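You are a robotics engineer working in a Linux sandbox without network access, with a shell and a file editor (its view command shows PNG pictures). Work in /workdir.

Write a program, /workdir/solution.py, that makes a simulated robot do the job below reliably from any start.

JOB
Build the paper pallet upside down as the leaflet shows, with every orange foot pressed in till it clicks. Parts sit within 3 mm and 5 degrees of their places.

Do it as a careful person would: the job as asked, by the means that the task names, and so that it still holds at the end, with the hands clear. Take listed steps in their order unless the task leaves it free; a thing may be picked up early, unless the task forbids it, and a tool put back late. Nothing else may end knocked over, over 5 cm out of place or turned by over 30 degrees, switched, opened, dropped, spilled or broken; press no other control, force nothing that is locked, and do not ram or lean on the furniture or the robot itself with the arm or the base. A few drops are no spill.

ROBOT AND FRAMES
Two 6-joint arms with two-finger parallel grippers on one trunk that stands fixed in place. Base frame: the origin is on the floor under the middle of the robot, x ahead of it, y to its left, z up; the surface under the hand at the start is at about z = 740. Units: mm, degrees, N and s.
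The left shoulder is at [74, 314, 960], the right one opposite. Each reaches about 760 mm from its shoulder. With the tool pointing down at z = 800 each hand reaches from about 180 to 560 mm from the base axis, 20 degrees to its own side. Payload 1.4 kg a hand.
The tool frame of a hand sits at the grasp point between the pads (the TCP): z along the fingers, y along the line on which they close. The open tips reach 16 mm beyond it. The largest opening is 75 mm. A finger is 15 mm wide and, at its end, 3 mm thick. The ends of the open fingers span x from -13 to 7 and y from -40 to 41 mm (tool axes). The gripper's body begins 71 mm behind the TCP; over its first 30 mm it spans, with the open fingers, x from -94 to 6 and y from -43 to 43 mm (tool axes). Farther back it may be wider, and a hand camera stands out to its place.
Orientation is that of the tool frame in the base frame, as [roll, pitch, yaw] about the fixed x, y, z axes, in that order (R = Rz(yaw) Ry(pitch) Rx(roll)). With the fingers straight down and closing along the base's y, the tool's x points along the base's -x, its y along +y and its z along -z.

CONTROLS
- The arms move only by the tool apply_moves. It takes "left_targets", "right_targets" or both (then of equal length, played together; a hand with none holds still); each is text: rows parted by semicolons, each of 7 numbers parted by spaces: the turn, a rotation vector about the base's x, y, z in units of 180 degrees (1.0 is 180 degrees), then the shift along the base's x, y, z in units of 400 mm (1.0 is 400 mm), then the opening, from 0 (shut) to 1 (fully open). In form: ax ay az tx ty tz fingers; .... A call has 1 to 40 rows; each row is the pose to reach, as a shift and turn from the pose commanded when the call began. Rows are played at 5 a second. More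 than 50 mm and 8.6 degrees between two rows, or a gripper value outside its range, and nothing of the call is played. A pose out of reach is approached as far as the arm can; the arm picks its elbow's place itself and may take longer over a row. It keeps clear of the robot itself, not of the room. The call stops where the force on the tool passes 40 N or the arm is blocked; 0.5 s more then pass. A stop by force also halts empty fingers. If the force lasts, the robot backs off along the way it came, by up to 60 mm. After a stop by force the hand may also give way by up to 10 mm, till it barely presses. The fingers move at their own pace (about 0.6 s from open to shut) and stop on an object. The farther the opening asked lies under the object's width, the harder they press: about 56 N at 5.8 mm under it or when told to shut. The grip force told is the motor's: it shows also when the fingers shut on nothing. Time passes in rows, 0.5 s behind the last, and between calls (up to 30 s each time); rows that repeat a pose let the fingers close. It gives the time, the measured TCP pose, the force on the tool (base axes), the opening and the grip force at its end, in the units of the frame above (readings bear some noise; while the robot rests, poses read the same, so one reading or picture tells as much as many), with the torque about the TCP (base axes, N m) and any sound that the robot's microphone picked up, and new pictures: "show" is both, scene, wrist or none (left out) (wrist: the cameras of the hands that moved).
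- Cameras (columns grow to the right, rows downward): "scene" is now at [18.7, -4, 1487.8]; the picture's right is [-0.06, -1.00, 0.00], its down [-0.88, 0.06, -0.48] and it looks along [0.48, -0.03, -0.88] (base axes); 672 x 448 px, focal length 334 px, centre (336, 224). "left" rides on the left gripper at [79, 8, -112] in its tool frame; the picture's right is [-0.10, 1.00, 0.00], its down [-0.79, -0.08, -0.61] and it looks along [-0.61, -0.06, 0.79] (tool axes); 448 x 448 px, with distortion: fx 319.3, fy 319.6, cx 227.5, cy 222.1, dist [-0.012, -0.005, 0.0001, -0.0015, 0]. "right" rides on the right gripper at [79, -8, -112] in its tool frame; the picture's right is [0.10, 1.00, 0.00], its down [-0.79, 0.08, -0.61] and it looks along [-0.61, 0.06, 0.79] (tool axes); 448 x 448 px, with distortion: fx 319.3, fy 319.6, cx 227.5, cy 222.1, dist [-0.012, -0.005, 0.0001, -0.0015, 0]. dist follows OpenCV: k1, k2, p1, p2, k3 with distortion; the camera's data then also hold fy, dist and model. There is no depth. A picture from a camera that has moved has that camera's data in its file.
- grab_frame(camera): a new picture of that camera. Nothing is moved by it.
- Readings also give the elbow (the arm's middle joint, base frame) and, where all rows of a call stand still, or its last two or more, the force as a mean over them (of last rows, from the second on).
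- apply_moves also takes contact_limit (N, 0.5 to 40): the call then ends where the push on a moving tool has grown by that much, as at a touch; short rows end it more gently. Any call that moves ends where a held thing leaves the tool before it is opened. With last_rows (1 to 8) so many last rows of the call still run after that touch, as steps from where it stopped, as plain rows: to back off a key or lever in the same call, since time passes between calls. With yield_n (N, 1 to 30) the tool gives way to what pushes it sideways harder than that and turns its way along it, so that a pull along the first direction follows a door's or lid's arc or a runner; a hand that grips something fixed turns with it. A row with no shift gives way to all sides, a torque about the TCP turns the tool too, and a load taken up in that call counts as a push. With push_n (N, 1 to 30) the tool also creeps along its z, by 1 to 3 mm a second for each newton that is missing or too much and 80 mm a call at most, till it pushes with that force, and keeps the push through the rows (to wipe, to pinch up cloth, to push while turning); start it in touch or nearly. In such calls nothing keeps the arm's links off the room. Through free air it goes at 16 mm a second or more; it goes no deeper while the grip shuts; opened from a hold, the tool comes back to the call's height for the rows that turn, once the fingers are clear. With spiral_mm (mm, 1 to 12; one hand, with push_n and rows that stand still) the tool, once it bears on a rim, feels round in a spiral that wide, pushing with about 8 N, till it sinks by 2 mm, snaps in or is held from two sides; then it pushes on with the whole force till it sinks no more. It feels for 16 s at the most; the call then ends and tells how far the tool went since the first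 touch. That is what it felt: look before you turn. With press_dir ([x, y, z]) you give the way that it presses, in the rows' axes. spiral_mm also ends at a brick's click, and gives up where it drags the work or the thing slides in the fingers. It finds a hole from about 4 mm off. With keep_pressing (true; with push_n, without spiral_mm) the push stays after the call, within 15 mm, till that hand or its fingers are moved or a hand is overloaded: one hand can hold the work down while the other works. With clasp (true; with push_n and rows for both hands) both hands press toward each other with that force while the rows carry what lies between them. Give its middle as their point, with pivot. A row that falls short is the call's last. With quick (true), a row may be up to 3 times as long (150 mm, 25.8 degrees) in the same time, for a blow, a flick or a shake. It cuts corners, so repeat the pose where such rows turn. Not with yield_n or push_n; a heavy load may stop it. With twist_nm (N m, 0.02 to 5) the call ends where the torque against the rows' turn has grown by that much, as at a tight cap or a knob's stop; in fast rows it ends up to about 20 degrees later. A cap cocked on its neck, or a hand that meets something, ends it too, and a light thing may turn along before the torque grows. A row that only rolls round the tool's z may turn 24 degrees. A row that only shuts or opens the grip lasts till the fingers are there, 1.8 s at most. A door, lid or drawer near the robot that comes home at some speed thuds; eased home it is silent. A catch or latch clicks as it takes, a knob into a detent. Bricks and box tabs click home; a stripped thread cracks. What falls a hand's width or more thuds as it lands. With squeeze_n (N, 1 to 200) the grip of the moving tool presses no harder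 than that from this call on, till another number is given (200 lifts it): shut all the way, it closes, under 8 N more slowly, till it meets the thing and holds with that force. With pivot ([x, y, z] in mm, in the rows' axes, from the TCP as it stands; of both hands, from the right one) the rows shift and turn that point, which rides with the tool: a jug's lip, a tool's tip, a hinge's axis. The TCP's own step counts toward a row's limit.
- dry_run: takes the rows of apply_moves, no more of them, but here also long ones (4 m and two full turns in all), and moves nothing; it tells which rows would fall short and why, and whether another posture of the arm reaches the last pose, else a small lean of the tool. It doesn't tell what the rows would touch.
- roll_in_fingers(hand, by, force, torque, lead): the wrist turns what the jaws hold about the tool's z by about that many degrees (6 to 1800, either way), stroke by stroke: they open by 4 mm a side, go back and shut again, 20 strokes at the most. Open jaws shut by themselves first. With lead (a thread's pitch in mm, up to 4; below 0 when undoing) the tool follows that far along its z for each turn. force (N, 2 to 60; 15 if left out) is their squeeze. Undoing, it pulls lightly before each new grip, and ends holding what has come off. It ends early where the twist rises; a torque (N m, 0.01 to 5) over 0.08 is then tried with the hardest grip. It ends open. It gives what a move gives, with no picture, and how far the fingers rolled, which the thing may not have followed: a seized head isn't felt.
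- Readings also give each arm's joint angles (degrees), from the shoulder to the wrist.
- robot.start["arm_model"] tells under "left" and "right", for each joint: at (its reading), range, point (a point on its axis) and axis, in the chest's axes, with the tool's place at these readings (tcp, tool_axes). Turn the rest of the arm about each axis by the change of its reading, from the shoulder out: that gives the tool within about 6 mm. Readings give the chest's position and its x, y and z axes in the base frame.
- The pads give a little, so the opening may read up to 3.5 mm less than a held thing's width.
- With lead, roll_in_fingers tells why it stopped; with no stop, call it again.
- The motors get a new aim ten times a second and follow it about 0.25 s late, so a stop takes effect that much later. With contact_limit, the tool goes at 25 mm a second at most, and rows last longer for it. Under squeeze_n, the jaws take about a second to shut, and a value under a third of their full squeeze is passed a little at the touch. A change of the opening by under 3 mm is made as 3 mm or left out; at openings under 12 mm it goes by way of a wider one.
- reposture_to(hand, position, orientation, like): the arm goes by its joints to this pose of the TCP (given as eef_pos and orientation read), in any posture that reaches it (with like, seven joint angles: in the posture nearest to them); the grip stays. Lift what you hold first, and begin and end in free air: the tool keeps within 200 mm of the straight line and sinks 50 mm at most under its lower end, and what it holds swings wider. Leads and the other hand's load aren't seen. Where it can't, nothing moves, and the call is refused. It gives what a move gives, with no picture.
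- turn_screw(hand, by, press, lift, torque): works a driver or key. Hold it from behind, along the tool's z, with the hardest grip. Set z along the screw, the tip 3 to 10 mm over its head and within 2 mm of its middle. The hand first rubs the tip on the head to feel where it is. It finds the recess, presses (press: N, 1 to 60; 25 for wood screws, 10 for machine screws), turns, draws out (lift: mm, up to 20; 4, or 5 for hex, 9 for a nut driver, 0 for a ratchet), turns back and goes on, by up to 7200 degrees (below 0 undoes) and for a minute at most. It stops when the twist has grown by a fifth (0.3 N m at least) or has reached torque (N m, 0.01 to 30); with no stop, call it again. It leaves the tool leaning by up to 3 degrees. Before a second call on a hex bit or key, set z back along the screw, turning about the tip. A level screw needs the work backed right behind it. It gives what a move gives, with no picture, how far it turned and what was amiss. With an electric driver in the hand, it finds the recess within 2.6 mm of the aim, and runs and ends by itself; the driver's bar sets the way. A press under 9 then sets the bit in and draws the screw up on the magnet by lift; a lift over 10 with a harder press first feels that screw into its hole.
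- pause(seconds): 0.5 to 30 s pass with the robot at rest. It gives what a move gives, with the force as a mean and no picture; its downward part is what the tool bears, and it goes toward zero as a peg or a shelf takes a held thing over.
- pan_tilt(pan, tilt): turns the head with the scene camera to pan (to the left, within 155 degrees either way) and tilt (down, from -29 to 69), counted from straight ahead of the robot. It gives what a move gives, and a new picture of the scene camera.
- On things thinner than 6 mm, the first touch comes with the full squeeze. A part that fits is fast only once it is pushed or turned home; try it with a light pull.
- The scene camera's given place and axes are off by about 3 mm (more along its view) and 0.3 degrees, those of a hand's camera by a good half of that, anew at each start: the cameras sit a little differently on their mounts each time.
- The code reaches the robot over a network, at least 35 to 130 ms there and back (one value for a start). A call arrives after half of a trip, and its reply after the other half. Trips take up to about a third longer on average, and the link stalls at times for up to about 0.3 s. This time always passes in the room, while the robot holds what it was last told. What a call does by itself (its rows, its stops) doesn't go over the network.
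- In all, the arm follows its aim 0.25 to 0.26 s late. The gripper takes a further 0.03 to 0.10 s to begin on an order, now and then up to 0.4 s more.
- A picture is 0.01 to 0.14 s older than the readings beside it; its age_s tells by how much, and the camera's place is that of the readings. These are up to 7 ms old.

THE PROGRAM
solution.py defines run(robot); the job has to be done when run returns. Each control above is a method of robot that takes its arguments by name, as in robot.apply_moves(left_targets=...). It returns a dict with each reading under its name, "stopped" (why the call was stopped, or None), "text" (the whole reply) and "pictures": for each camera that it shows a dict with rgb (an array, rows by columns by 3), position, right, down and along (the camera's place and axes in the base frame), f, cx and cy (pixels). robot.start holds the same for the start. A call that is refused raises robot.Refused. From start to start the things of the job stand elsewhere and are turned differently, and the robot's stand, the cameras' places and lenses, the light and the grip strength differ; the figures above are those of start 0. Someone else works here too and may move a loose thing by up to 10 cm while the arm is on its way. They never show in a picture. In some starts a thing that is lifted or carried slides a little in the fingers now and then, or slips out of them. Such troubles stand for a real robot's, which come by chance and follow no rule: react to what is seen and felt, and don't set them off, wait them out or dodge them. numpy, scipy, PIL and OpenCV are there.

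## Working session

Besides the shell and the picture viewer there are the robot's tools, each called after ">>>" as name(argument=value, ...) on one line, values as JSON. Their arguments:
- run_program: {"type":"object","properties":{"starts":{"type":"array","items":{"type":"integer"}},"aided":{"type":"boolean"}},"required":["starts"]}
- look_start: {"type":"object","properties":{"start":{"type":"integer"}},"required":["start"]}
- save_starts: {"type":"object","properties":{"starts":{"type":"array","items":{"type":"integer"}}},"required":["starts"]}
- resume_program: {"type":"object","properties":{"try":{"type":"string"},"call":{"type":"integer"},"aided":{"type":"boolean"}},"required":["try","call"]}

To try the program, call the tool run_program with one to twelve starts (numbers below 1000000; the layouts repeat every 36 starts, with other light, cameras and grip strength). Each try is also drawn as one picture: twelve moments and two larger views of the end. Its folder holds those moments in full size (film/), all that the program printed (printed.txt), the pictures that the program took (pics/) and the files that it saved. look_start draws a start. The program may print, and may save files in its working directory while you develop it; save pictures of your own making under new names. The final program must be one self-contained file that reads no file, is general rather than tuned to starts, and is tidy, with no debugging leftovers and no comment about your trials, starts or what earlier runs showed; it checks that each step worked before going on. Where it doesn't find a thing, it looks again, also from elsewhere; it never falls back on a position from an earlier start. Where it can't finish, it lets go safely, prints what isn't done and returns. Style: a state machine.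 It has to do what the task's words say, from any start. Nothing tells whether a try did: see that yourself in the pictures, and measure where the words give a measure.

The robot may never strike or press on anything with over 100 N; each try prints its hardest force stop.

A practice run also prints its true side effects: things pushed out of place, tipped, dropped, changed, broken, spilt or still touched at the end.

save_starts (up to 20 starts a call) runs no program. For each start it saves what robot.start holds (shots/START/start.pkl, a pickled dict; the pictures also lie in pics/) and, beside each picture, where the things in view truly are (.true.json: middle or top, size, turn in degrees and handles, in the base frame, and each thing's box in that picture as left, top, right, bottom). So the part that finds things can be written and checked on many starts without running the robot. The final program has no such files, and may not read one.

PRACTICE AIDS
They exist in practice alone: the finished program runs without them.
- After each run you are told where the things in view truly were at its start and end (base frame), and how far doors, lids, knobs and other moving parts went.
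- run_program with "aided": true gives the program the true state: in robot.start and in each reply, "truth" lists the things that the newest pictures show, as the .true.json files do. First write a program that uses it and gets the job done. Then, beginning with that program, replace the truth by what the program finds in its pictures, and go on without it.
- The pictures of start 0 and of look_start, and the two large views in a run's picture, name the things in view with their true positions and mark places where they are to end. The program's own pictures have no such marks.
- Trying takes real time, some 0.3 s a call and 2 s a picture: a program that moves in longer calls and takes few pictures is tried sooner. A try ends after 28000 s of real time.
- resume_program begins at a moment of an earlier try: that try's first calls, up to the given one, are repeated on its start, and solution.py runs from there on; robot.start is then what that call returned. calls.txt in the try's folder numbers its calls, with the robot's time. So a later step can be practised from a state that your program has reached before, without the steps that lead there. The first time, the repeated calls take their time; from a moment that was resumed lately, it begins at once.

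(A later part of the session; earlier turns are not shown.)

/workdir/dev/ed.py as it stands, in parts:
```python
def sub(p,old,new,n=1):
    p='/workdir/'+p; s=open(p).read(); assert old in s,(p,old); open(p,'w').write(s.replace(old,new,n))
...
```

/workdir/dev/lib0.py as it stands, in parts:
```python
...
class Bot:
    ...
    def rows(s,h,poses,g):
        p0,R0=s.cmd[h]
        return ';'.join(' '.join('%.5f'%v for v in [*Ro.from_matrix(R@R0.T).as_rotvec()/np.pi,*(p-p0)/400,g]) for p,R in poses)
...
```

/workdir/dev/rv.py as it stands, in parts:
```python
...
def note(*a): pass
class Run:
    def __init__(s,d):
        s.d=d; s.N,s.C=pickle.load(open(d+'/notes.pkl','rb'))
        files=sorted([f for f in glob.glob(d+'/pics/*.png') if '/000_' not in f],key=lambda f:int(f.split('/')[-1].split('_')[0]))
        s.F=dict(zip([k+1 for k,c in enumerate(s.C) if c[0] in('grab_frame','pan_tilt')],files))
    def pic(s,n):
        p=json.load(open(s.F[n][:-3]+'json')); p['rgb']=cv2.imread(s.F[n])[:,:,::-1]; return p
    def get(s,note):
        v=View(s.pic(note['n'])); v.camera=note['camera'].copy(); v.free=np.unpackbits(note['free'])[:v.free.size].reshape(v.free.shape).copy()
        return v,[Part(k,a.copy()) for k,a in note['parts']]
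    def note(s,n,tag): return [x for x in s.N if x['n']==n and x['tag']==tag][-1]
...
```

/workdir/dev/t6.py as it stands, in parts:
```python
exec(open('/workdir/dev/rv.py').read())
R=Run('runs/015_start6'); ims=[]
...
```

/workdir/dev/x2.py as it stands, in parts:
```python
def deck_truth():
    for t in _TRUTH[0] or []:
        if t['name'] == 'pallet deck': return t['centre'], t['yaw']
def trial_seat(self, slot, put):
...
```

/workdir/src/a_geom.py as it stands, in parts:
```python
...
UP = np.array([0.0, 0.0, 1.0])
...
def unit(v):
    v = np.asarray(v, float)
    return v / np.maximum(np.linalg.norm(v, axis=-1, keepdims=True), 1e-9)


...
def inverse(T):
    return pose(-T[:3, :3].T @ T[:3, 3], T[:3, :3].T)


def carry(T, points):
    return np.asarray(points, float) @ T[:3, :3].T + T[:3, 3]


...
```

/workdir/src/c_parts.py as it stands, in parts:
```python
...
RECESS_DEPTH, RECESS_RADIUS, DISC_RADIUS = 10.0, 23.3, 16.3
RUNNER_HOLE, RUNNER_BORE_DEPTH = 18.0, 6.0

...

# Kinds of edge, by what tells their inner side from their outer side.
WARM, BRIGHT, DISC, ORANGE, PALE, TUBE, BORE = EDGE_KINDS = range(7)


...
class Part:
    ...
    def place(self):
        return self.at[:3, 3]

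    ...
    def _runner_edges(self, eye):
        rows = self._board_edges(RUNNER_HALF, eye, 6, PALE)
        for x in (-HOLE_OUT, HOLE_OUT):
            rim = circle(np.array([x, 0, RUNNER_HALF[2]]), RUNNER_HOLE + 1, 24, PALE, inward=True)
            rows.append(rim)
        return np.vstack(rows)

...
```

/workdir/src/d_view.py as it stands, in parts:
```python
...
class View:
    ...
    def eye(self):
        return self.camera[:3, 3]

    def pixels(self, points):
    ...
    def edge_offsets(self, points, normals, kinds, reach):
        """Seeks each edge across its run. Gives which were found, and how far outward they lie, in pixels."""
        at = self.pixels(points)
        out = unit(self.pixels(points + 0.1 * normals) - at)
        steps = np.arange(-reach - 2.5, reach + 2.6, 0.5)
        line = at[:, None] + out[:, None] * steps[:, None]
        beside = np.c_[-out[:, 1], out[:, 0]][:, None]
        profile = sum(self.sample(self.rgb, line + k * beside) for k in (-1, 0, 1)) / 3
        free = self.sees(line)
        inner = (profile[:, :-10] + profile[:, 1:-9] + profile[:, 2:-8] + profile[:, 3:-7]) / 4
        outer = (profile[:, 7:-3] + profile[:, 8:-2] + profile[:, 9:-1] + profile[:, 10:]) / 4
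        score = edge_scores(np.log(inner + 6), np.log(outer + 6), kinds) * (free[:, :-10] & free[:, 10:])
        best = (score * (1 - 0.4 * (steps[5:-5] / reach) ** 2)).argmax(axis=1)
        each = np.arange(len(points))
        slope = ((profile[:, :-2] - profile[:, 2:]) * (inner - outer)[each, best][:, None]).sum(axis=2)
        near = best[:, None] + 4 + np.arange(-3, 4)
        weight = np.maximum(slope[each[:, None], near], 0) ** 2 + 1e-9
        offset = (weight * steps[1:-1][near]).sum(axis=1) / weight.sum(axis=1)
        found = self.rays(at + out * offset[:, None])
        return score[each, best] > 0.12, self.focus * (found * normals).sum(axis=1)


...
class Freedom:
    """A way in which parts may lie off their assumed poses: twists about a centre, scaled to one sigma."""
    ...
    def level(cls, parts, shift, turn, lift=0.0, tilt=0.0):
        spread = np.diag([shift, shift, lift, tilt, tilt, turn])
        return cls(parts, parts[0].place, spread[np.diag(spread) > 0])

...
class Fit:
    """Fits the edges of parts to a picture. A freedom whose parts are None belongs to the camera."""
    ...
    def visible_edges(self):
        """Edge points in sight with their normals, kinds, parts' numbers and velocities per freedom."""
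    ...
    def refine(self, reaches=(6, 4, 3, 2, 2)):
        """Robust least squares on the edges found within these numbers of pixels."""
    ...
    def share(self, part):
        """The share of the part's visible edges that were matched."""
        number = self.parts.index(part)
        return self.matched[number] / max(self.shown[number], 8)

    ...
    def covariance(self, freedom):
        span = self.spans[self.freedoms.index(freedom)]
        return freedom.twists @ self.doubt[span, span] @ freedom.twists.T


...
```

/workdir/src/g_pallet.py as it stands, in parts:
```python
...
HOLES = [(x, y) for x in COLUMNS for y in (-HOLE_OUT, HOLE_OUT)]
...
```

```bash
cd /workdir && cat dev/rv.py dev/lib.py && cat > dev/b1.py <<'EOF'
import sys,pickle,glob; sys.path.insert(0,'dev')
from lib import *
np.set_printoptions(precision=1,suppress=True,linewidth=200)
for d in sys.argv[1:]:
    N,C=pickle.load(open(d+'/notes.pkl','rb')); rows={'held':[], 'free':[]}; d0=None
    byn={}
    for n in N: byn.setdefault(n['n'],[]).append(n)
    for k,ns in byn.items():
        tags=[n['tag'] for n in ns]
        if 'look' not in tags or 'part' not in tags: continue
        look=ns[tags.index('look')]; i=tags.index('look')
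        held=[n for n in ns[:i] if n['tag']=='part']; free=[n for n in ns[i:] if n['tag']=='part']
        T=C[k-1][2].get('truth') or []
        td=[t for t in T if t['name']=='pallet deck']
        if not td: continue
        if d0 is None: d0=td[0]['centre']
        if np.abs(np.array(td[0]['centre'])-d0).max()>1: continue
        deck=look['parts'][0][1]
        for tag,g in (('held',held),('free',free)):
            if not g: continue
            kind,at=g[-1]['parts'][0]; at=look['camera']@inverse(g[-1]['camera'])@at
            p=at[:3,3]-np.r_[deck[:2,3]-td[0]['centre'][:2],0]
            if not [t for t in T if t['name']=='pallet '+kind]: continue
            t=min([t for t in T if t['name']=='pallet '+kind],key=lambda t:np.linalg.norm(p-t['centre']))
            e=p-t['centre']; ray=unit(at[:3,3]-look['camera'][:3,3]); right=unit(np.cross(ray,UP)); fw=np.cross(UP,right)
            if np.linalg.norm(e)<8 and t['centre'][2]<805: rows[tag].append([e@fw,e@right,e[2],ray@fw*10,ray[2]*10])
    for tag,r in rows.items():
        if r: r=np.array(r); print(d,tag,len(r),'mean',r.mean(0),'sd',r.std(0))
EOF
python dev/b1.py runs/016_start6 runs/016_start9 runs/017_start6 runs/017_start9 runs/018_start6 runs/018_start9
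```

```text
exec(open('/workdir/dev/lib.py').read())
def note(*a): pass
class Run:
    def __init__(s,d):
        s.d=d; s.N,s.C=pickle.load(open(d+'/notes.pkl','rb'))
        files=sorted([f for f in glob.glob(d+'/pics/*.png') if '/000_' not in f],key=lambda f:int(f.split('/')[-1].split('_')[0]))
        s.F=dict(zip([k+1 for k,c in enumerate(s.C) if c[0] in('grab_frame','pan_tilt')],files))
    def pic(s,n):
        p=json.load(open(s.F[n][:-3]+'json')); p['rgb']=cv2.imread(s.F[n])[:,:,::-1]; return p
    def get(s,note):
        v=View(s.pic(note['n'])); v.camera=note['camera'].copy(); v.free=np.unpackbits(note['free'])[:v.free.size].reshape(v.free.shape).copy()
        return v,[Part(k,a.copy()) for k,a in note['parts']]
    def note(s,n,tag): return [x for x in s.N if x['n']==n and x['tag']==tag][-1]
def draw(v,fit,sc=2.0):
    im=np.clip(255*(v.rgb[:,:,::-1]/255)**.75,0,255).astype(np.uint8); im=cv2.resize(im,None,fx=sc,fy=sc,interpolation=cv2.INTER_CUBIC).copy()
    if hasattr(fit,'debug'):
        for p,fo,o in zip(v.pixels(fit.debug[0]),fit.debug[4],fit.debug[5]):
            cv2.circle(im,tuple(np.round(((p+.5)*sc-.5)*8).astype(int).tolist()),8,(0,0,255) if not fo else (0,255,255) if abs(o)>1 else (0,255,0),-1,cv2.LINE_AA,3)
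    return im
def sheet(ims,n=None):
    n=n or min(len(ims),int(1800/ims[0].shape[1])); ims=list(ims)
    while len(ims)%n: ims.append(ims[0]*0)
    cv2.imwrite('/workdir/dev/a.png',np.vstack([np.hstack(ims[i:i+n]) for i in range(0,len(ims),n)]))
import glob,pickle,sys,json
for f in sorted(glob.glob('/workdir/src/*.py')): exec(compile(open(f).read(),f,'exec'))
np.set_printoptions(precision=2,suppress=True,linewidth=160)
VERB=False
def say(*a):
    if VERB: print(*a)
def note(*a): pass
runs/017_start6 held 9 mean [ 1.1  0.1 -2.3  6.  -8. ] sd [0.7 0.4 0.9 0.5 0.4]
runs/017_start6 free 3 mean [ 1.1  0.3 -1.8  4.5 -8.9] sd [1.3 0.4 1.1 0.7 0.3]
runs/017_start9 held 25 mean [ 1.1  0.7 -1.5  6.  -7.5] sd [3.1 1.1 1.7 2.3 1.6]
runs/017_start9 free 9 mean [ 1.  -0.  -1.5  5.2 -8.4] sd [1.  0.6 1.2 1.3 0.8]
runs/018_start6 held 2 mean [ 0.6 -0.2 -3.   5.3 -8.5] sd [0.1 0.1 0.7 0.1 0. ]
runs/018_start9 held 4 mean [-0.3  0.6  0.2  5.4 -8.4] sd [1.3 0.5 1.1 0.1 0.1]
```

```bash
cd /workdir && cat > dev/b2.py <<'EOF'
# joint estimate of the edges' biases (mm outward), poses marginalised
import sys
exec(open('/workdir/dev/rv.py').read())
def group(part,p,k):
    l=carry(inverse(part.at),p); r=np.hypot(l[0],l[1])
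    if part.kind=='core': return 'core bore' if k==BORE else 'core top' if p[2]-part.place[2]>29.5 else 'core bottom' if p[2]-part.place[2]<-29.5 else 'core wall'
    if part.kind=='foot': return 'foot flange' if r>20 else 'foot tip' if l[2]<-40 else 'foot shaft'
    edge=max(abs(l[0])-part.solids[0][0][0],abs(l[1])-part.solids[0][0][1])>-0.5
    return '%s %s %d'%(part.kind,'edge' if edge else 'ring',k)
names={}; tot=[]
for d in sys.argv[1:]:
    R=Run(d); A=np.zeros((24,24)); b=np.zeros(24); cnt=np.zeros(24)
    for n in {n['n']:n for n in R.N if n['tag']=='look'}.values():
        v,parts=R.get(n)
        fr=[Freedom(None,v.eye,np.diag([4,4,4,.4,.4,.4]))]+[Freedom.level([p],3,3) for p in parts[1:]]
        f=Fit(v,parts,fr).refine((2,2))
        if not hasattr(f,'debug') or min([f.share(p) for p,s in zip(parts,f.shown) if s>10] or [0])<0.75: continue
        e=f.visible_edges()
        if e is None: continue
        P,Nn,K,O,S=e; fo,off=v.edge_offsets(P,Nn,K,2); sc=v.focus/np.linalg.norm(P-v.eye,axis=1)
        J=(S*Nn[:,None]).sum(2)*sc[:,None]; G=np.zeros((len(P),24))
        for i in range(len(P)): G[i,names.setdefault(group(parts[O[i]],P[i],K[i]),len(names))]=sc[i]
        w=fo/(1+(off/1.2)**2)**2/.64; M=np.c_[J,G]; H=M.T@(M*w[:,None]); g=M.T@(w*off); m=J.shape[1]
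        H[:m,:m]+=np.eye(m); g[:m]-=f.amounts; X=np.linalg.solve(H[:m,:m],np.c_[H[:m,m:],g[:m]])
        A+=H[m:,m:]-H[m:,:m]@X[:,:-1]; b+=g[m:]-H[m:,:m]@X[:,-1]; cnt+=((G>0)*fo[:,None]).sum(0)
    tot.append((A,b,cnt))
sol=[np.linalg.solve(A+np.eye(24)*1,b) for A,b,c in tot]; A=sum(t[0] for t in tot); al=np.linalg.solve(A+np.eye(24),sum(t[1] for t in tot)); sd=np.sqrt(np.diag(np.linalg.inv(A+np.eye(24))))
for k,i in sorted(names.items()): print('%-16s n%6d  %5.2f +-%.2f  '%(k,sum(t[2][i] for t in tot),al[i],sd[i]),np.array([s[i] for s in sol]))
EOF
python dev/b2.py runs/016_start6 runs/016_start9 runs/017_start6 runs/017_start9 runs/018_start6 runs/018_start9
```

```text
core bore        n  3405  -0.03 +-0.01   [ 0.    0.   -0.   -0.03 -0.07 -0.09]
core bottom      n  2249   0.01 +-0.03   [ 0.19  0.   -0.03  0.01  0.06  0.08]
core top         n  2247   0.02 +-0.02   [ 0.    0.   -0.01  0.02  0.08  0.08]
core wall        n  4552   0.05 +-0.02   [-0.03  0.    0.04  0.08  0.07  0.07]
deck edge 0      n  6442   0.16 +-0.02   [0.08 0.12 0.19 0.17 0.18 0.28]
deck edge 1      n  2344   0.05 +-0.02   [0.04 0.   0.03 0.01 0.18 0.1 ]
deck ring 1      n  3495  -0.03 +-0.02   [ 0.02 -0.02 -0.04 -0.16 -0.09 -0.06]
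deck ring 2      n  6548   0.08 +-0.01   [ 0.1   0.19  0.02 -0.   -0.01  0.05]
foot flange      n  2653   0.18 +-0.03   [-0.02 -0.27  0.22  0.2   0.15  0.23]
foot shaft       n  2366   0.02 +-0.02   [-0.02 -0.05  0.02  0.02  0.04  0.01]
foot tip         n  1226  -0.15 +-0.07   [-0.25 -0.21 -0.3  -0.34  0.23 -0.12]
runner edge 1    n   497   0.17 +-0.07   [-0.03  0.21  0.02 -0.06  0.05  0.23]
runner edge 4    n  1260  -0.14 +-0.04   [ 0.26  0.29 -0.33  0.29  0.25  0.37]
runner ring 4    n   564   0.56 +-0.05   [0.42 0.62 0.53 0.71 0.31 0.59]
```

```bash
cd /workdir && python - <<'EOF'
s=open('dev/b2.py').read()
s=s.replace("        w=fo/","""        at=v.pixels(P); o=unit(v.pixels(P+.1*Nn)-at); c=at-v.lens[:2,2]; side=n['cam']
        G[:,names.setdefault('z f% '+side,len(names))]=(c*o).sum(1)*.01
        G[:,names.setdefault('z cx '+side,len(names))]=o[:,0]; G[:,names.setdefault('z cy '+side,len(names))]=o[:,1]
        G[:,names.setdefault('z k1% '+side,len(names))]=(c*o).sum(1)*.01*(c**2).sum(1)/v.focus**2
        w=fo/""")
open('dev/b3.py','w').write(s)
EOF
python dev/b3.py runs/016_start6 runs/016_start9 runs/017_start6 runs/017_start9 runs/018_start6 runs/018_start9 | tail -8; python dev/ov.py runs/017_start6 28,30,32,35,47,49 0.66
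```

```text
z cx left        n 12600   0.09 +-0.17   [-0.06  0.06 -0.12  0.11 -0.24  0.44]
z cx right       n  7827  -0.04 +-0.19   [ 0.03 -0.01 -0.3  -0.26  0.   -0.05]
z cy left        n 11898  -0.00 +-0.17   [ 0.12  0.06  0.1   0.07 -0.46  0.46]
z cy right       n  7183   0.07 +-0.20   [-0.12  0.23 -0.12  0.05 -0.16  0.02]
z f% left        n 13128  -0.02 +-0.07   [ 0.01 -0.06 -0.15 -0.05 -0.09  0.22]
z f% right       n  9069  -0.06 +-0.08   [ 0.01 -0.13 -0.35 -0.06  0.17  0.07]
z k1% left       n 13128  -0.00 +-0.06   [-0.02  0.    0.13 -0.09  0.15 -0.22]
z k1% right      n  9069   0.04 +-0.07   [-0.01 -0.42  0.29 -0.08 -0.25 -0.21]
```

View /workdir/dev/a.png

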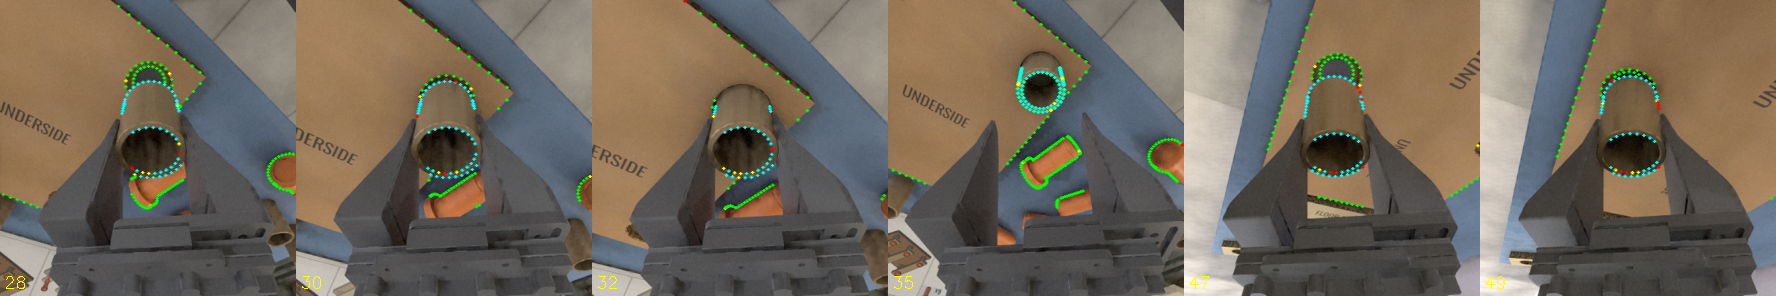

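```bash
cd /workdir && for d in runs/016_start6 runs/016_start9 runs/017_start6 runs/017_start9 runs/018_start6; do grep -A2 "gripped" $d/log.txt | grep -E "fit|look" | cut -c1-120 | paste - - ; done
```

```text
26       fit 0.9 [48.7] [ 0.5  0.1 -1.2  0.1 -0.   0. ]	26    look d7/7 f0/1 f33/33 f34/34 [ 1.3 -0.2  0.6 -0.1 -0.3  0.1]
45       fit 0.97 [38.] [ 0.4 -0.7 -1.3  0.3  0.3 -0. ]	45    look f5/5 f65/68 f54/54 c96/97 c18/18 c33/34 [ 0.5 -0.   0.7 -0.  -0.2 -0. ]
65       fit 0.91 [28.2] [-0.4  0.1 -1.1 -0.9 -0.   0. ]	65    look d64/70 f32/41 c20/21 [ 0.6 -0.5  0.2 -0.  -0.1 -0. ]
85       fit 0.85 [59.1] [ 1.3 -0.7 -1.1  0.1 -0.1 -0. ]	85    look c58/58 c80/81 [-0.1 -0.1  0.3 -0.  -0.  -0. ]
107       fit 0.81 [29.3] [-0.3  1.1 -0.5  1.   0.3  0. ]	107    look d62/70 f28/39 c19/20 [ 0.4 -1.   0.1 -0.1 -0.  -0. ]
132       fit 0.83 [36.8] [-0.7 -0.1 -0.3  0.5  0.6  0. ]	132    look d61/65 f20/20 c0/1 [ 0.2  0.2  0.5  0.  -0.1  0.2]
157       fit 0.51 [28.4] [-3.3  2.3 -0.5  3.5  3.4  0.1]	157       fit 0.72 [28.6] [-1.4  0.5  6.9  4.5  4.5  0.2]
180       fit 0.86 [32.6] [-0.5 -0.3 -0.6 -0.  -0.1  0. ]	180    look d109/112 r78/99 [ 1.3  0.6  0.4  0.1 -0.1 -0.2]
202       fit 0.87 [32.6] [-0.4 -0.5 -1.2 -0.4  0.5 -0. ]	202    look d95/99 r54/85 [ 1.5  1.1  0.6  0.2 -0.3  0. ]
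223       fit 0.91 [55.] [ 1.2 -0.8 -0.8  0.2  0.1 -0. ]	223    look f30/34 f32/33 f37/37 c24/24 [ 0.3  0.1  0.2  0.  -0.1  0. ]
242       fit 0.8 [60.5] [ 0.2 -0.8 -1.1 -0.3  0.3 -0. ]	242    look f15/17 f43/44 [ 0.2  0.2  0.7  0.  -0.1  0. ]
26       fit 0.9 [52.2] [ 1.6 -0.6 -0.5  0.4  0.  -0. ]	26    look f44/44 f16/16 f20/20 c49/49 c95/97 [ 0.4 -0.2  0.8 -0.1 -0.2 -0.1]
45       fit 0.84 [58.5] [ 0.4 -2.9 -1.   0.2 -0.1 -0. ]	45    look d11/11 f9/9 f26/26 f3/3 f55/76 f42/45 c30/30 c21/22 [ 0.3  0.3  0.3  0.1 -0.1  0. ]
67       fit 0.88 [38.2] [-2.3  0.8  0.6  0.9 -0.  -0.2]	67    look d60/68 c26/26 [ 1.1 -1.7 -0.5 -0.2 -0.1 -0.2]
89       fit 0.86 [33.1] [-0.6  0.4 -0.8  0.1 -0.9  0.3]	89    look d63/64 r27/27 [ 1.   1.   0.7  0.2 -0.3  0.3]
109       fit 0.8 [32.4] [ 1.2 -1.3  0.6  1.2  0.9 -0.5]	109       fit 0.64 [31.1] [-0.7 -1.5  7.1  2.6 -0.9 -0.2]
128       fit 0.82 [55.9] [ 0.4 -2.5 -0.6 -0.1 -0.1 -0. ]	128    look f44/50 f26/26 f20/21 [ 0.1  0.4  0.3  0.  -0.1  0.1]
147       fit 0.78 [45.8] [ 0.2 -2.6 -0.7  0.  -0.2 -0. ]	147       fit 0.78 [45.8] [ 0.2 -2.6 -0.8  0.  -0.1 -0.2]
166       fit 0.85 [59.1] [ 1.7 -2.  -0.1  0.   0.1 -0. ]	166    look f2/2 f53/55 [-0.4  0.1 -1.6 -0.1  0.2  0. ]
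186       fit 0.87 [68.9] [-0.5 -3.1 -0.1 -0.3  0.1 -0. ]	186    look d10/12 f29/29 c38/43 [ 0.4  0.3  0.2 -0.  -0.1  0. ]
209       fit 0.87 [67.1] [-0.2 -3.  -0.6 -0.4  0.4 -0. ]	209    look d12/13 f29/33 c37/41 [ 0.5  0.2  0.2  0.  -0.1  0. ]
232       fit 0.84 [67.7] [ 0.7 -2.8 -0.7 -0.2  0.2 -0. ]	232    look d16/17 f26/29 c27/30 [ 0.6  0.4 -0.1  0.1 -0.1  0. ]
259       fit 0.76 [54.6] [-0.5  1.1 -0.5 -0.5  0.2 -0. ]	259       fit 0.74 [53.6] [-0.4  1.2 -0.6 -0.3  0.2  0. ]
26       fit 0.87 [47.7] [ 0.7 -0.2 -1.5 -0.1 -0.3  0. ]	26    look d6/6 f4/6 f32/33 f32/34 [ 0.9  0.1  0.5 -0.1 -0.2  0.1]
79       fit 0.94 [48.] [ 0.6  0.6 -0.2  0.5  0.5 -0. ]	79    look f73/79 f12/13 c90/92 [ 0.6  0.6 -0.1  0.1 -0.1  0. ]
155       fit 0.9 [41.6] [ 1.1  0.2  0.2  0.4 -0.1  0. ]	155    look f11/12 c16/17 c95/97 [ 0.   0.1  0.3  0.  -0.   0. ]
```

```bash
cd /workdir && cat > dev/b4.py <<'EOF'
import sys
exec(open('/workdir/dev/rv.py').read())
for d,ns in (('runs/017_start6',(26,28,30,45,47,49,65,67,69,87,89)),('runs/017_start9',(26,28,30,45,47,49,67,69))):
  R=Run(d)
  for k in ns:
    n=R.note(k,'look'); h=R.note(k,'part'); v,parts=R.get(n); c0=v.camera.copy()
    f=Fit(v,parts,[Freedom(None,v.eye,np.diag([9,9,9,.3,.3,.3]))]+[Freedom.level([p],3,3) for p in parts[1:]]).refine((2,2,2))
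    held=c0@inverse(h['camera'])@h['parts'][0][1]; held2=v.camera@inverse(c0)@held
    T=R.C[k-1][2]['truth']; t=min([t for t in T if t['name']=='pallet core'],key=lambda t:np.linalg.norm(held[:3,3]-t['centre']))
    cv=f.covariance(f.freedoms[0])
    print(k,'z err %.1f -> %.1f'%(held[2,3]-t['centre'][2],held2[2,3]-t['centre'][2]),'sd z %.1f'%np.sqrt(cv[2,2]),t['centre'],t.get('size'),R.pic(k).get('age_s'),' '.join('%s%d'%(p.kind[0],m) for p,m in zip(parts,f.matched) if m))
EOF
python dev/b4.py
```

```text
26 z err -0.8 -> -1.4 sd z 1.5 [275.0, 247.0, 841.0] [44.0, 44.0, 60.0] 0.107 d7 f33 f34
28 z err -2.0 -> -2.4 sd z 1.1 [277.0, 115.0, 836.0] [44.0, 44.0, 60.0] 0.082 d45 f27 f31
30 z err -1.6 -> -2.0 sd z 1.3 [278.0, 114.0, 798.0] [44.0, 44.0, 60.0] 0.105 d22 f8 f23
45 z err -0.5 -> -0.4 sd z 0.6 [331.0, 405.0, 840.0] [44.0, 44.0, 60.0] 0.084 f5 f64 f54 c96 c18 c33
47 z err -1.7 -> -2.0 sd z 1.2 [283.0, -47.0, 828.0] [44.0, 44.0, 60.0] 0.103 d59
49 z err -2.0 -> -3.4 sd z 1.3 [286.0, -45.0, 799.0] [44.0, 44.0, 60.0] 0.082 d34
65 z err -2.0 -> -2.3 sd z 1.0 [287.0, -49.0, 854.0] [44.0, 44.0, 60.0] 0.089 d64 f33 c20
67 z err -2.0 -> -1.6 sd z 1.1 [287.0, -204.0, 836.0] [44.0, 44.0, 60.0] 0.078 d50 r8
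69 z err -2.1 -> -2.7 sd z 1.2 [293.0, -205.0, 799.0] [44.0, 44.0, 60.0] 0.08 d42 r11
87 z err -1.6 -> -1.7 sd z 1.2 [280.0, -47.0, 834.0] [44.0, 44.0, 60.0] 0.092 d57
89 z err -1.2 -> -1.6 sd z 1.4 [291.0, -43.0, 797.0] [44.0, 44.0, 60.0] 0.095 d36
26 z err -0.7 -> -0.4 sd z 0.5 [273.0, 387.0, 840.0] [44.0, 44.0, 60.0] 0.041 f44 f16 f20 c49 c95
28 z err -0.8 -> -0.7 sd z 0.7 [266.0, 131.0, 834.0] [44.0, 44.0, 60.0] 0.048 d49 c70
30 z err -0.3 -> 0.4 sd z 0.8 [264.0, 132.0, 797.0] [44.0, 44.0, 60.0] 0.051 d25 c50
45 z err -0.9 -> -1.4 sd z 0.9 [422.0, 327.0, 840.0] [44.0, 44.0, 60.0] 0.026 d11 f9 f26 f3 f54 f42 c30 c21
47 z err -2.7 -> -3.2 sd z 1.0 [261.0, -33.0, 838.0] [44.0, 44.0, 60.0] 0.052 d64
49 z err -2.1 -> -3.2 sd z 1.3 [269.0, -28.0, 799.0] [44.0, 44.0, 60.0] 0.025 d36
67 z err -2.5 -> -2.9 sd z 1.0 [266.0, -33.0, 854.0] [44.0, 44.0, 60.0] 0.024 d59 c26
69 z err -2.5 -> -2.0 sd z 1.1 [265.0, -186.0, 839.0] [44.0, 44.0, 60.0] 0.038 d74 r11
```

```bash
cd /workdir && python - <<'EOF'
s=open('dev/b2.py').read()
s=s.replace("def group(part,p,k):","def group(part,p,k,eye):").replace("P[i],K[i])","P[i],K[i],v.eye)").replace("24","40")
s=s.replace("    return '%s %s %d'","""    if edge:
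        e=carry(inverse(part.at),eye)-l; a=int(abs(l[0])-part.solids[0][0][0]<abs(l[1])-part.solids[0][0][1]); sl=e[a]*np.sign(l[a])/e[2]
        return '%s edge %d %s'%(part.kind,k,'abcdefg'[np.searchsorted([-.3,-.05,0,.05,.1,.3],sl)])
    return '%s %s %d'""")
open('dev/b3.py','w').write(s)
EOF
python dev/b3.py runs/016_start6 runs/016_start9 runs/017_start6 runs/017_start9 runs/018_start6 runs/018_start9 | grep -E "deck|runner"
```

```text
deck edge 0 a    n  3074   0.19 +-0.03   [ 0.08 -0.01  0.18  0.2   0.3   0.4 ]
deck edge 0 b    n  1594   0.15 +-0.04   [ 0.11  0.14  0.29  0.02 -0.05  0.12]
deck edge 0 c    n   172  -0.21 +-0.12   [ 0.    0.    0.14  0.05 -0.36  0.  ]
deck edge 0 d    n   753   0.09 +-0.05   [0.13 0.12 0.1  0.12 0.11 0.13]
deck edge 0 e    n   765   0.19 +-0.05   [-0.    0.3   0.28  0.33 -0.03  0.17]
deck edge 0 f    n    84   0.21 +-0.15   [0.   0.   0.29 0.26 0.53 0.08]
deck edge 1 f    n  2185   0.07 +-0.02   [0.04 0.   0.03 0.13 0.17 0.1 ]
deck edge 1 g    n   159  -0.28 +-0.12   [ 0.    0.    0.15 -0.27  0.11  0.  ]
deck ring 1      n  3495  -0.03 +-0.02   [ 0.02 -0.01 -0.04 -0.15 -0.04 -0.03]
deck ring 2      n  6548   0.08 +-0.01   [ 0.1   0.2   0.02  0.   -0.    0.06]
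runner edge 1 f  n    38  -0.05 +-0.17   [ 0.    0.   -0.03  0.    0.    0.  ]
runner edge 1 g  n   459  -0.04 +-0.09   [ 0.1   0.2  -0.03 -0.08  0.13  0.25]
runner edge 4 a  n   446   0.30 +-0.09   [0.11 0.26 0.31 0.32 0.18 0.39]
runner edge 4 b  n   398  -0.26 +-0.06   [ 0.05  0.01 -0.25  0.05  0.09  0.12]
runner edge 4 c  n   120  -0.93 +-0.15   [ 0.    0.   -0.88 -0.02  0.    0.  ]
runner edge 4 d  n    33  -0.16 +-0.41   [ 0.    0.    0.   -0.17  0.    0.  ]
runner edge 4 e  n   263   0.55 +-0.21   [0.39 0.43 0.31 0.39 0.33 0.45]
runner ring 4    n   564   0.64 +-0.05   [0.33 0.53 0.57 0.72 0.26 0.54]
```

```bash
cd /workdir && cat dev/ed.py && python - <<'EOF'
exec(open('dev/ed.py').read())
sub('src/c_parts.py','RUNNER_HOLE, RUNNER_BORE_DEPTH = 18.0, 6.0','RUNNER_HOLE, RUNNER_BORE_DEPTH = 18.6, 6.0')
sub('src/c_parts.py','RUNNER_HOLE + 1, 24','RUNNER_HOLE, 24')
sub('src/c_parts.py','''# Kinds of edge, by what tells their inner side from their outer side.
WARM, BRIGHT, DISC, ORANGE, PALE, TUBE, BORE = EDGE_KINDS = range(7)
''','''# Kinds of edge, by what tells their inner side from their outer side, and the pixels by which blur shifts each.
WARM, BRIGHT, DISC, ORANGE, PALE, TUBE, BORE = EDGE_KINDS = range(7)
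BLEED = np.array([0.25, 0.05, 0.12, 0.1, 0.35, 0.08, 0.0])
''')
sub('src/d_view.py','''/ weight.sum(axis=1)
        found = self.rays''','''/ weight.sum(axis=1) - BLEED[kinds]
        found = self.rays''')
EOF
python dev/b4.py | cut -c1-40 | paste - - - 
```

```text
def sub(p,old,new,n=1):
    p='/workdir/'+p; s=open(p).read(); assert old in s,(p,old); open(p,'w').write(s.replace(old,new,n))
def between(p,a,b,new):
    p='/workdir/'+p; s=open(p).read(); i=s.index(a); j=s.index(b,i) if b else len(s); open(p,'w').write(s[:i]+new+s[j:])
26 z err -0.8 -> -1.1 sd z 1.5 [275.0, 2	28 z err -2.0 -> -2.1 sd z 1.1 [277.0, 1	30 z err -1.6 -> -1.8 sd z 1.3 [278.0, 1
45 z err -0.5 -> 0.1 sd z 0.6 [331.0, 40	47 z err -1.7 -> -1.5 sd z 1.2 [283.0, -	49 z err -2.0 -> -2.7 sd z 1.3 [286.0, -
65 z err -2.0 -> -2.0 sd z 1.0 [287.0, -	67 z err -2.0 -> -0.8 sd z 1.1 [287.0, -	69 z err -2.1 -> -1.9 sd z 1.2 [293.0, -
87 z err -1.6 -> -1.2 sd z 1.2 [280.0, -	89 z err -1.2 -> -1.1 sd z 1.4 [291.0, -	26 z err -0.7 -> -0.1 sd z 0.5 [273.0, 3
28 z err -0.8 -> -0.5 sd z 0.7 [266.0, 1	30 z err -0.3 -> 0.6 sd z 0.8 [264.0, 13	45 z err -0.9 -> -1.0 sd z 0.9 [422.0, 3
47 z err -2.7 -> -2.8 sd z 1.0 [261.0, -	49 z err -2.1 -> -2.6 sd z 1.3 [269.0, -	67 z err -2.5 -> -2.5 sd z 1.0 [266.0, -
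69 z err -2.5 -> -2.0 sd z 1.1 [265.0, -		
```

```bash
cd /workdir && python - <<'EOF'
s=open('dev/b2.py').read().replace("24","40")
s=s.replace("        w=fo/","""        for i in range(len(P)):
            p=parts[O[i]]; g=group(p,P[i],K[i]); l=carry(inverse(p.at),P[i]); nl=Nn[i]@p.at[:3,:3]
            put=lambda name,val: G.__setitem__((i,names.setdefault('z '+name,len(names))),val*sc[i])
            if g=='deck ring 2': put('disc z',nl[2])
            if g=='deck ring 1': put('mouth z',nl[2])
            if g.startswith('deck ring'): put('hole out',nl[1]*np.sign(l[1])); put('cols',nl[0]*round(l[0]/160))
            if g.startswith('deck edge') and abs(l[0])>199.5: put('half x',nl[0]*np.sign(l[0]))
            if g=='core bore' or g=='core top': put('core top z',Nn[i][2])
            if g.startswith('runner'): put('runner z',nl[2])
        w=fo/""")
open('dev/b3.py','w').write(s)
EOF
python dev/b3.py runs/016_start6 runs/016_start9 runs/017_start6 runs/017_start9 runs/018_start6 runs/018_start9 | grep -E "^(z|deck|runner|core)"; python - <<'EOF'
import cv2,glob,numpy as np
exec(open('/workdir/dev/rv.py').read())
R=Run('/workdir/runs/017_start6'); ims=[]
for k in (47,67,10,8):
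    v,parts=R.get(R.note(k,'look')); im=cv2.imread(R.F[k])
    hs=[v.pixels(carry(parts[0].at,[x,y,10])) for x,y in HOLES]; h=min(hs,key=lambda h:np.abs(h-[224,170]).max()).astype(int).clip(55,390)
    ims.append(cv2.resize(im[h[1]-55:h[1]+55,h[0]-55:h[0]+55],None,fx=3.5,fy=3.5,interpolation=cv2.INTER_CUBIC))
cv2.imwrite('/workdir/dev/a.png',(255*(np.hstack(ims)/255)**.7).astype(np.uint8))
EOF
```

```text
core bore        n  3443  -0.02 +-0.02   [ 0.    0.    0.   -0.03 -0.03 -0.03]
core bottom      n  2263   0.06 +-0.03   [0.11 0.   0.02 0.05 0.09 0.09]
core top         n  2275  -0.02 +-0.02   [ 0.    0.   -0.05 -0.01  0.03  0.01]
core wall        n  4593  -0.01 +-0.02   [-0.13  0.   -0.01  0.02 -0.   -0.04]
deck edge 0      n  6443  -0.27 +-0.07   [-0.07 -0.18 -0.1  -0.17 -0.54 -0.13]
deck edge 1      n  2369  -0.23 +-0.07   [ 0.01  0.   -0.09 -0.18 -0.32 -0.14]
deck ring 1      n  3535   0.00 +-0.02   [-0.02 -0.07  0.05 -0.1   0.03  0.09]
deck ring 2      n  6552   0.03 +-0.01   [ 0.02  0.12 -0.03 -0.03 -0.05 -0.  ]
runner edge 1    n   548  -0.03 +-0.06   [-0.05  0.11 -0.19 -0.07  0.01  0.21]
runner edge 4    n  1315  -0.11 +-0.05   [ 0.01  0.1  -0.3   0.09 -0.11  0.02]
runner ring 4    n   647   0.23 +-0.04   [ 0.07  0.35  0.28  0.26 -0.11  0.43]
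z cols           n  2363  -0.11 +-0.08   [ 0.08  0.14 -0.08 -0.04 -0.22  0.01]
z core top z     n  3598  -0.69 +-0.06   [ 0.    0.   -0.59 -0.56 -0.8  -0.73]
z disc z         n  2714   0.08 +-0.06   [ 0.14  0.2   0.19  0.1  -0.1   0.01]
z half x         n  2852   0.09 +-0.07   [ 0.1   0.2  -0.07  0.12  0.19  0.12]
z hole out       n  4724  -0.24 +-0.06   [-0.04 -0.2  -0.11 -0.15 -0.47 -0.19]
z mouth z        n  1924  -0.40 +-0.08   [-0.28 -0.38 -0.28 -0.29 -0.85 -1.35]
z runner z       n  1356  -0.86 +-0.27   [-0.05 -0.02 -0.27 -0.58 -0.11 -0.03]
```

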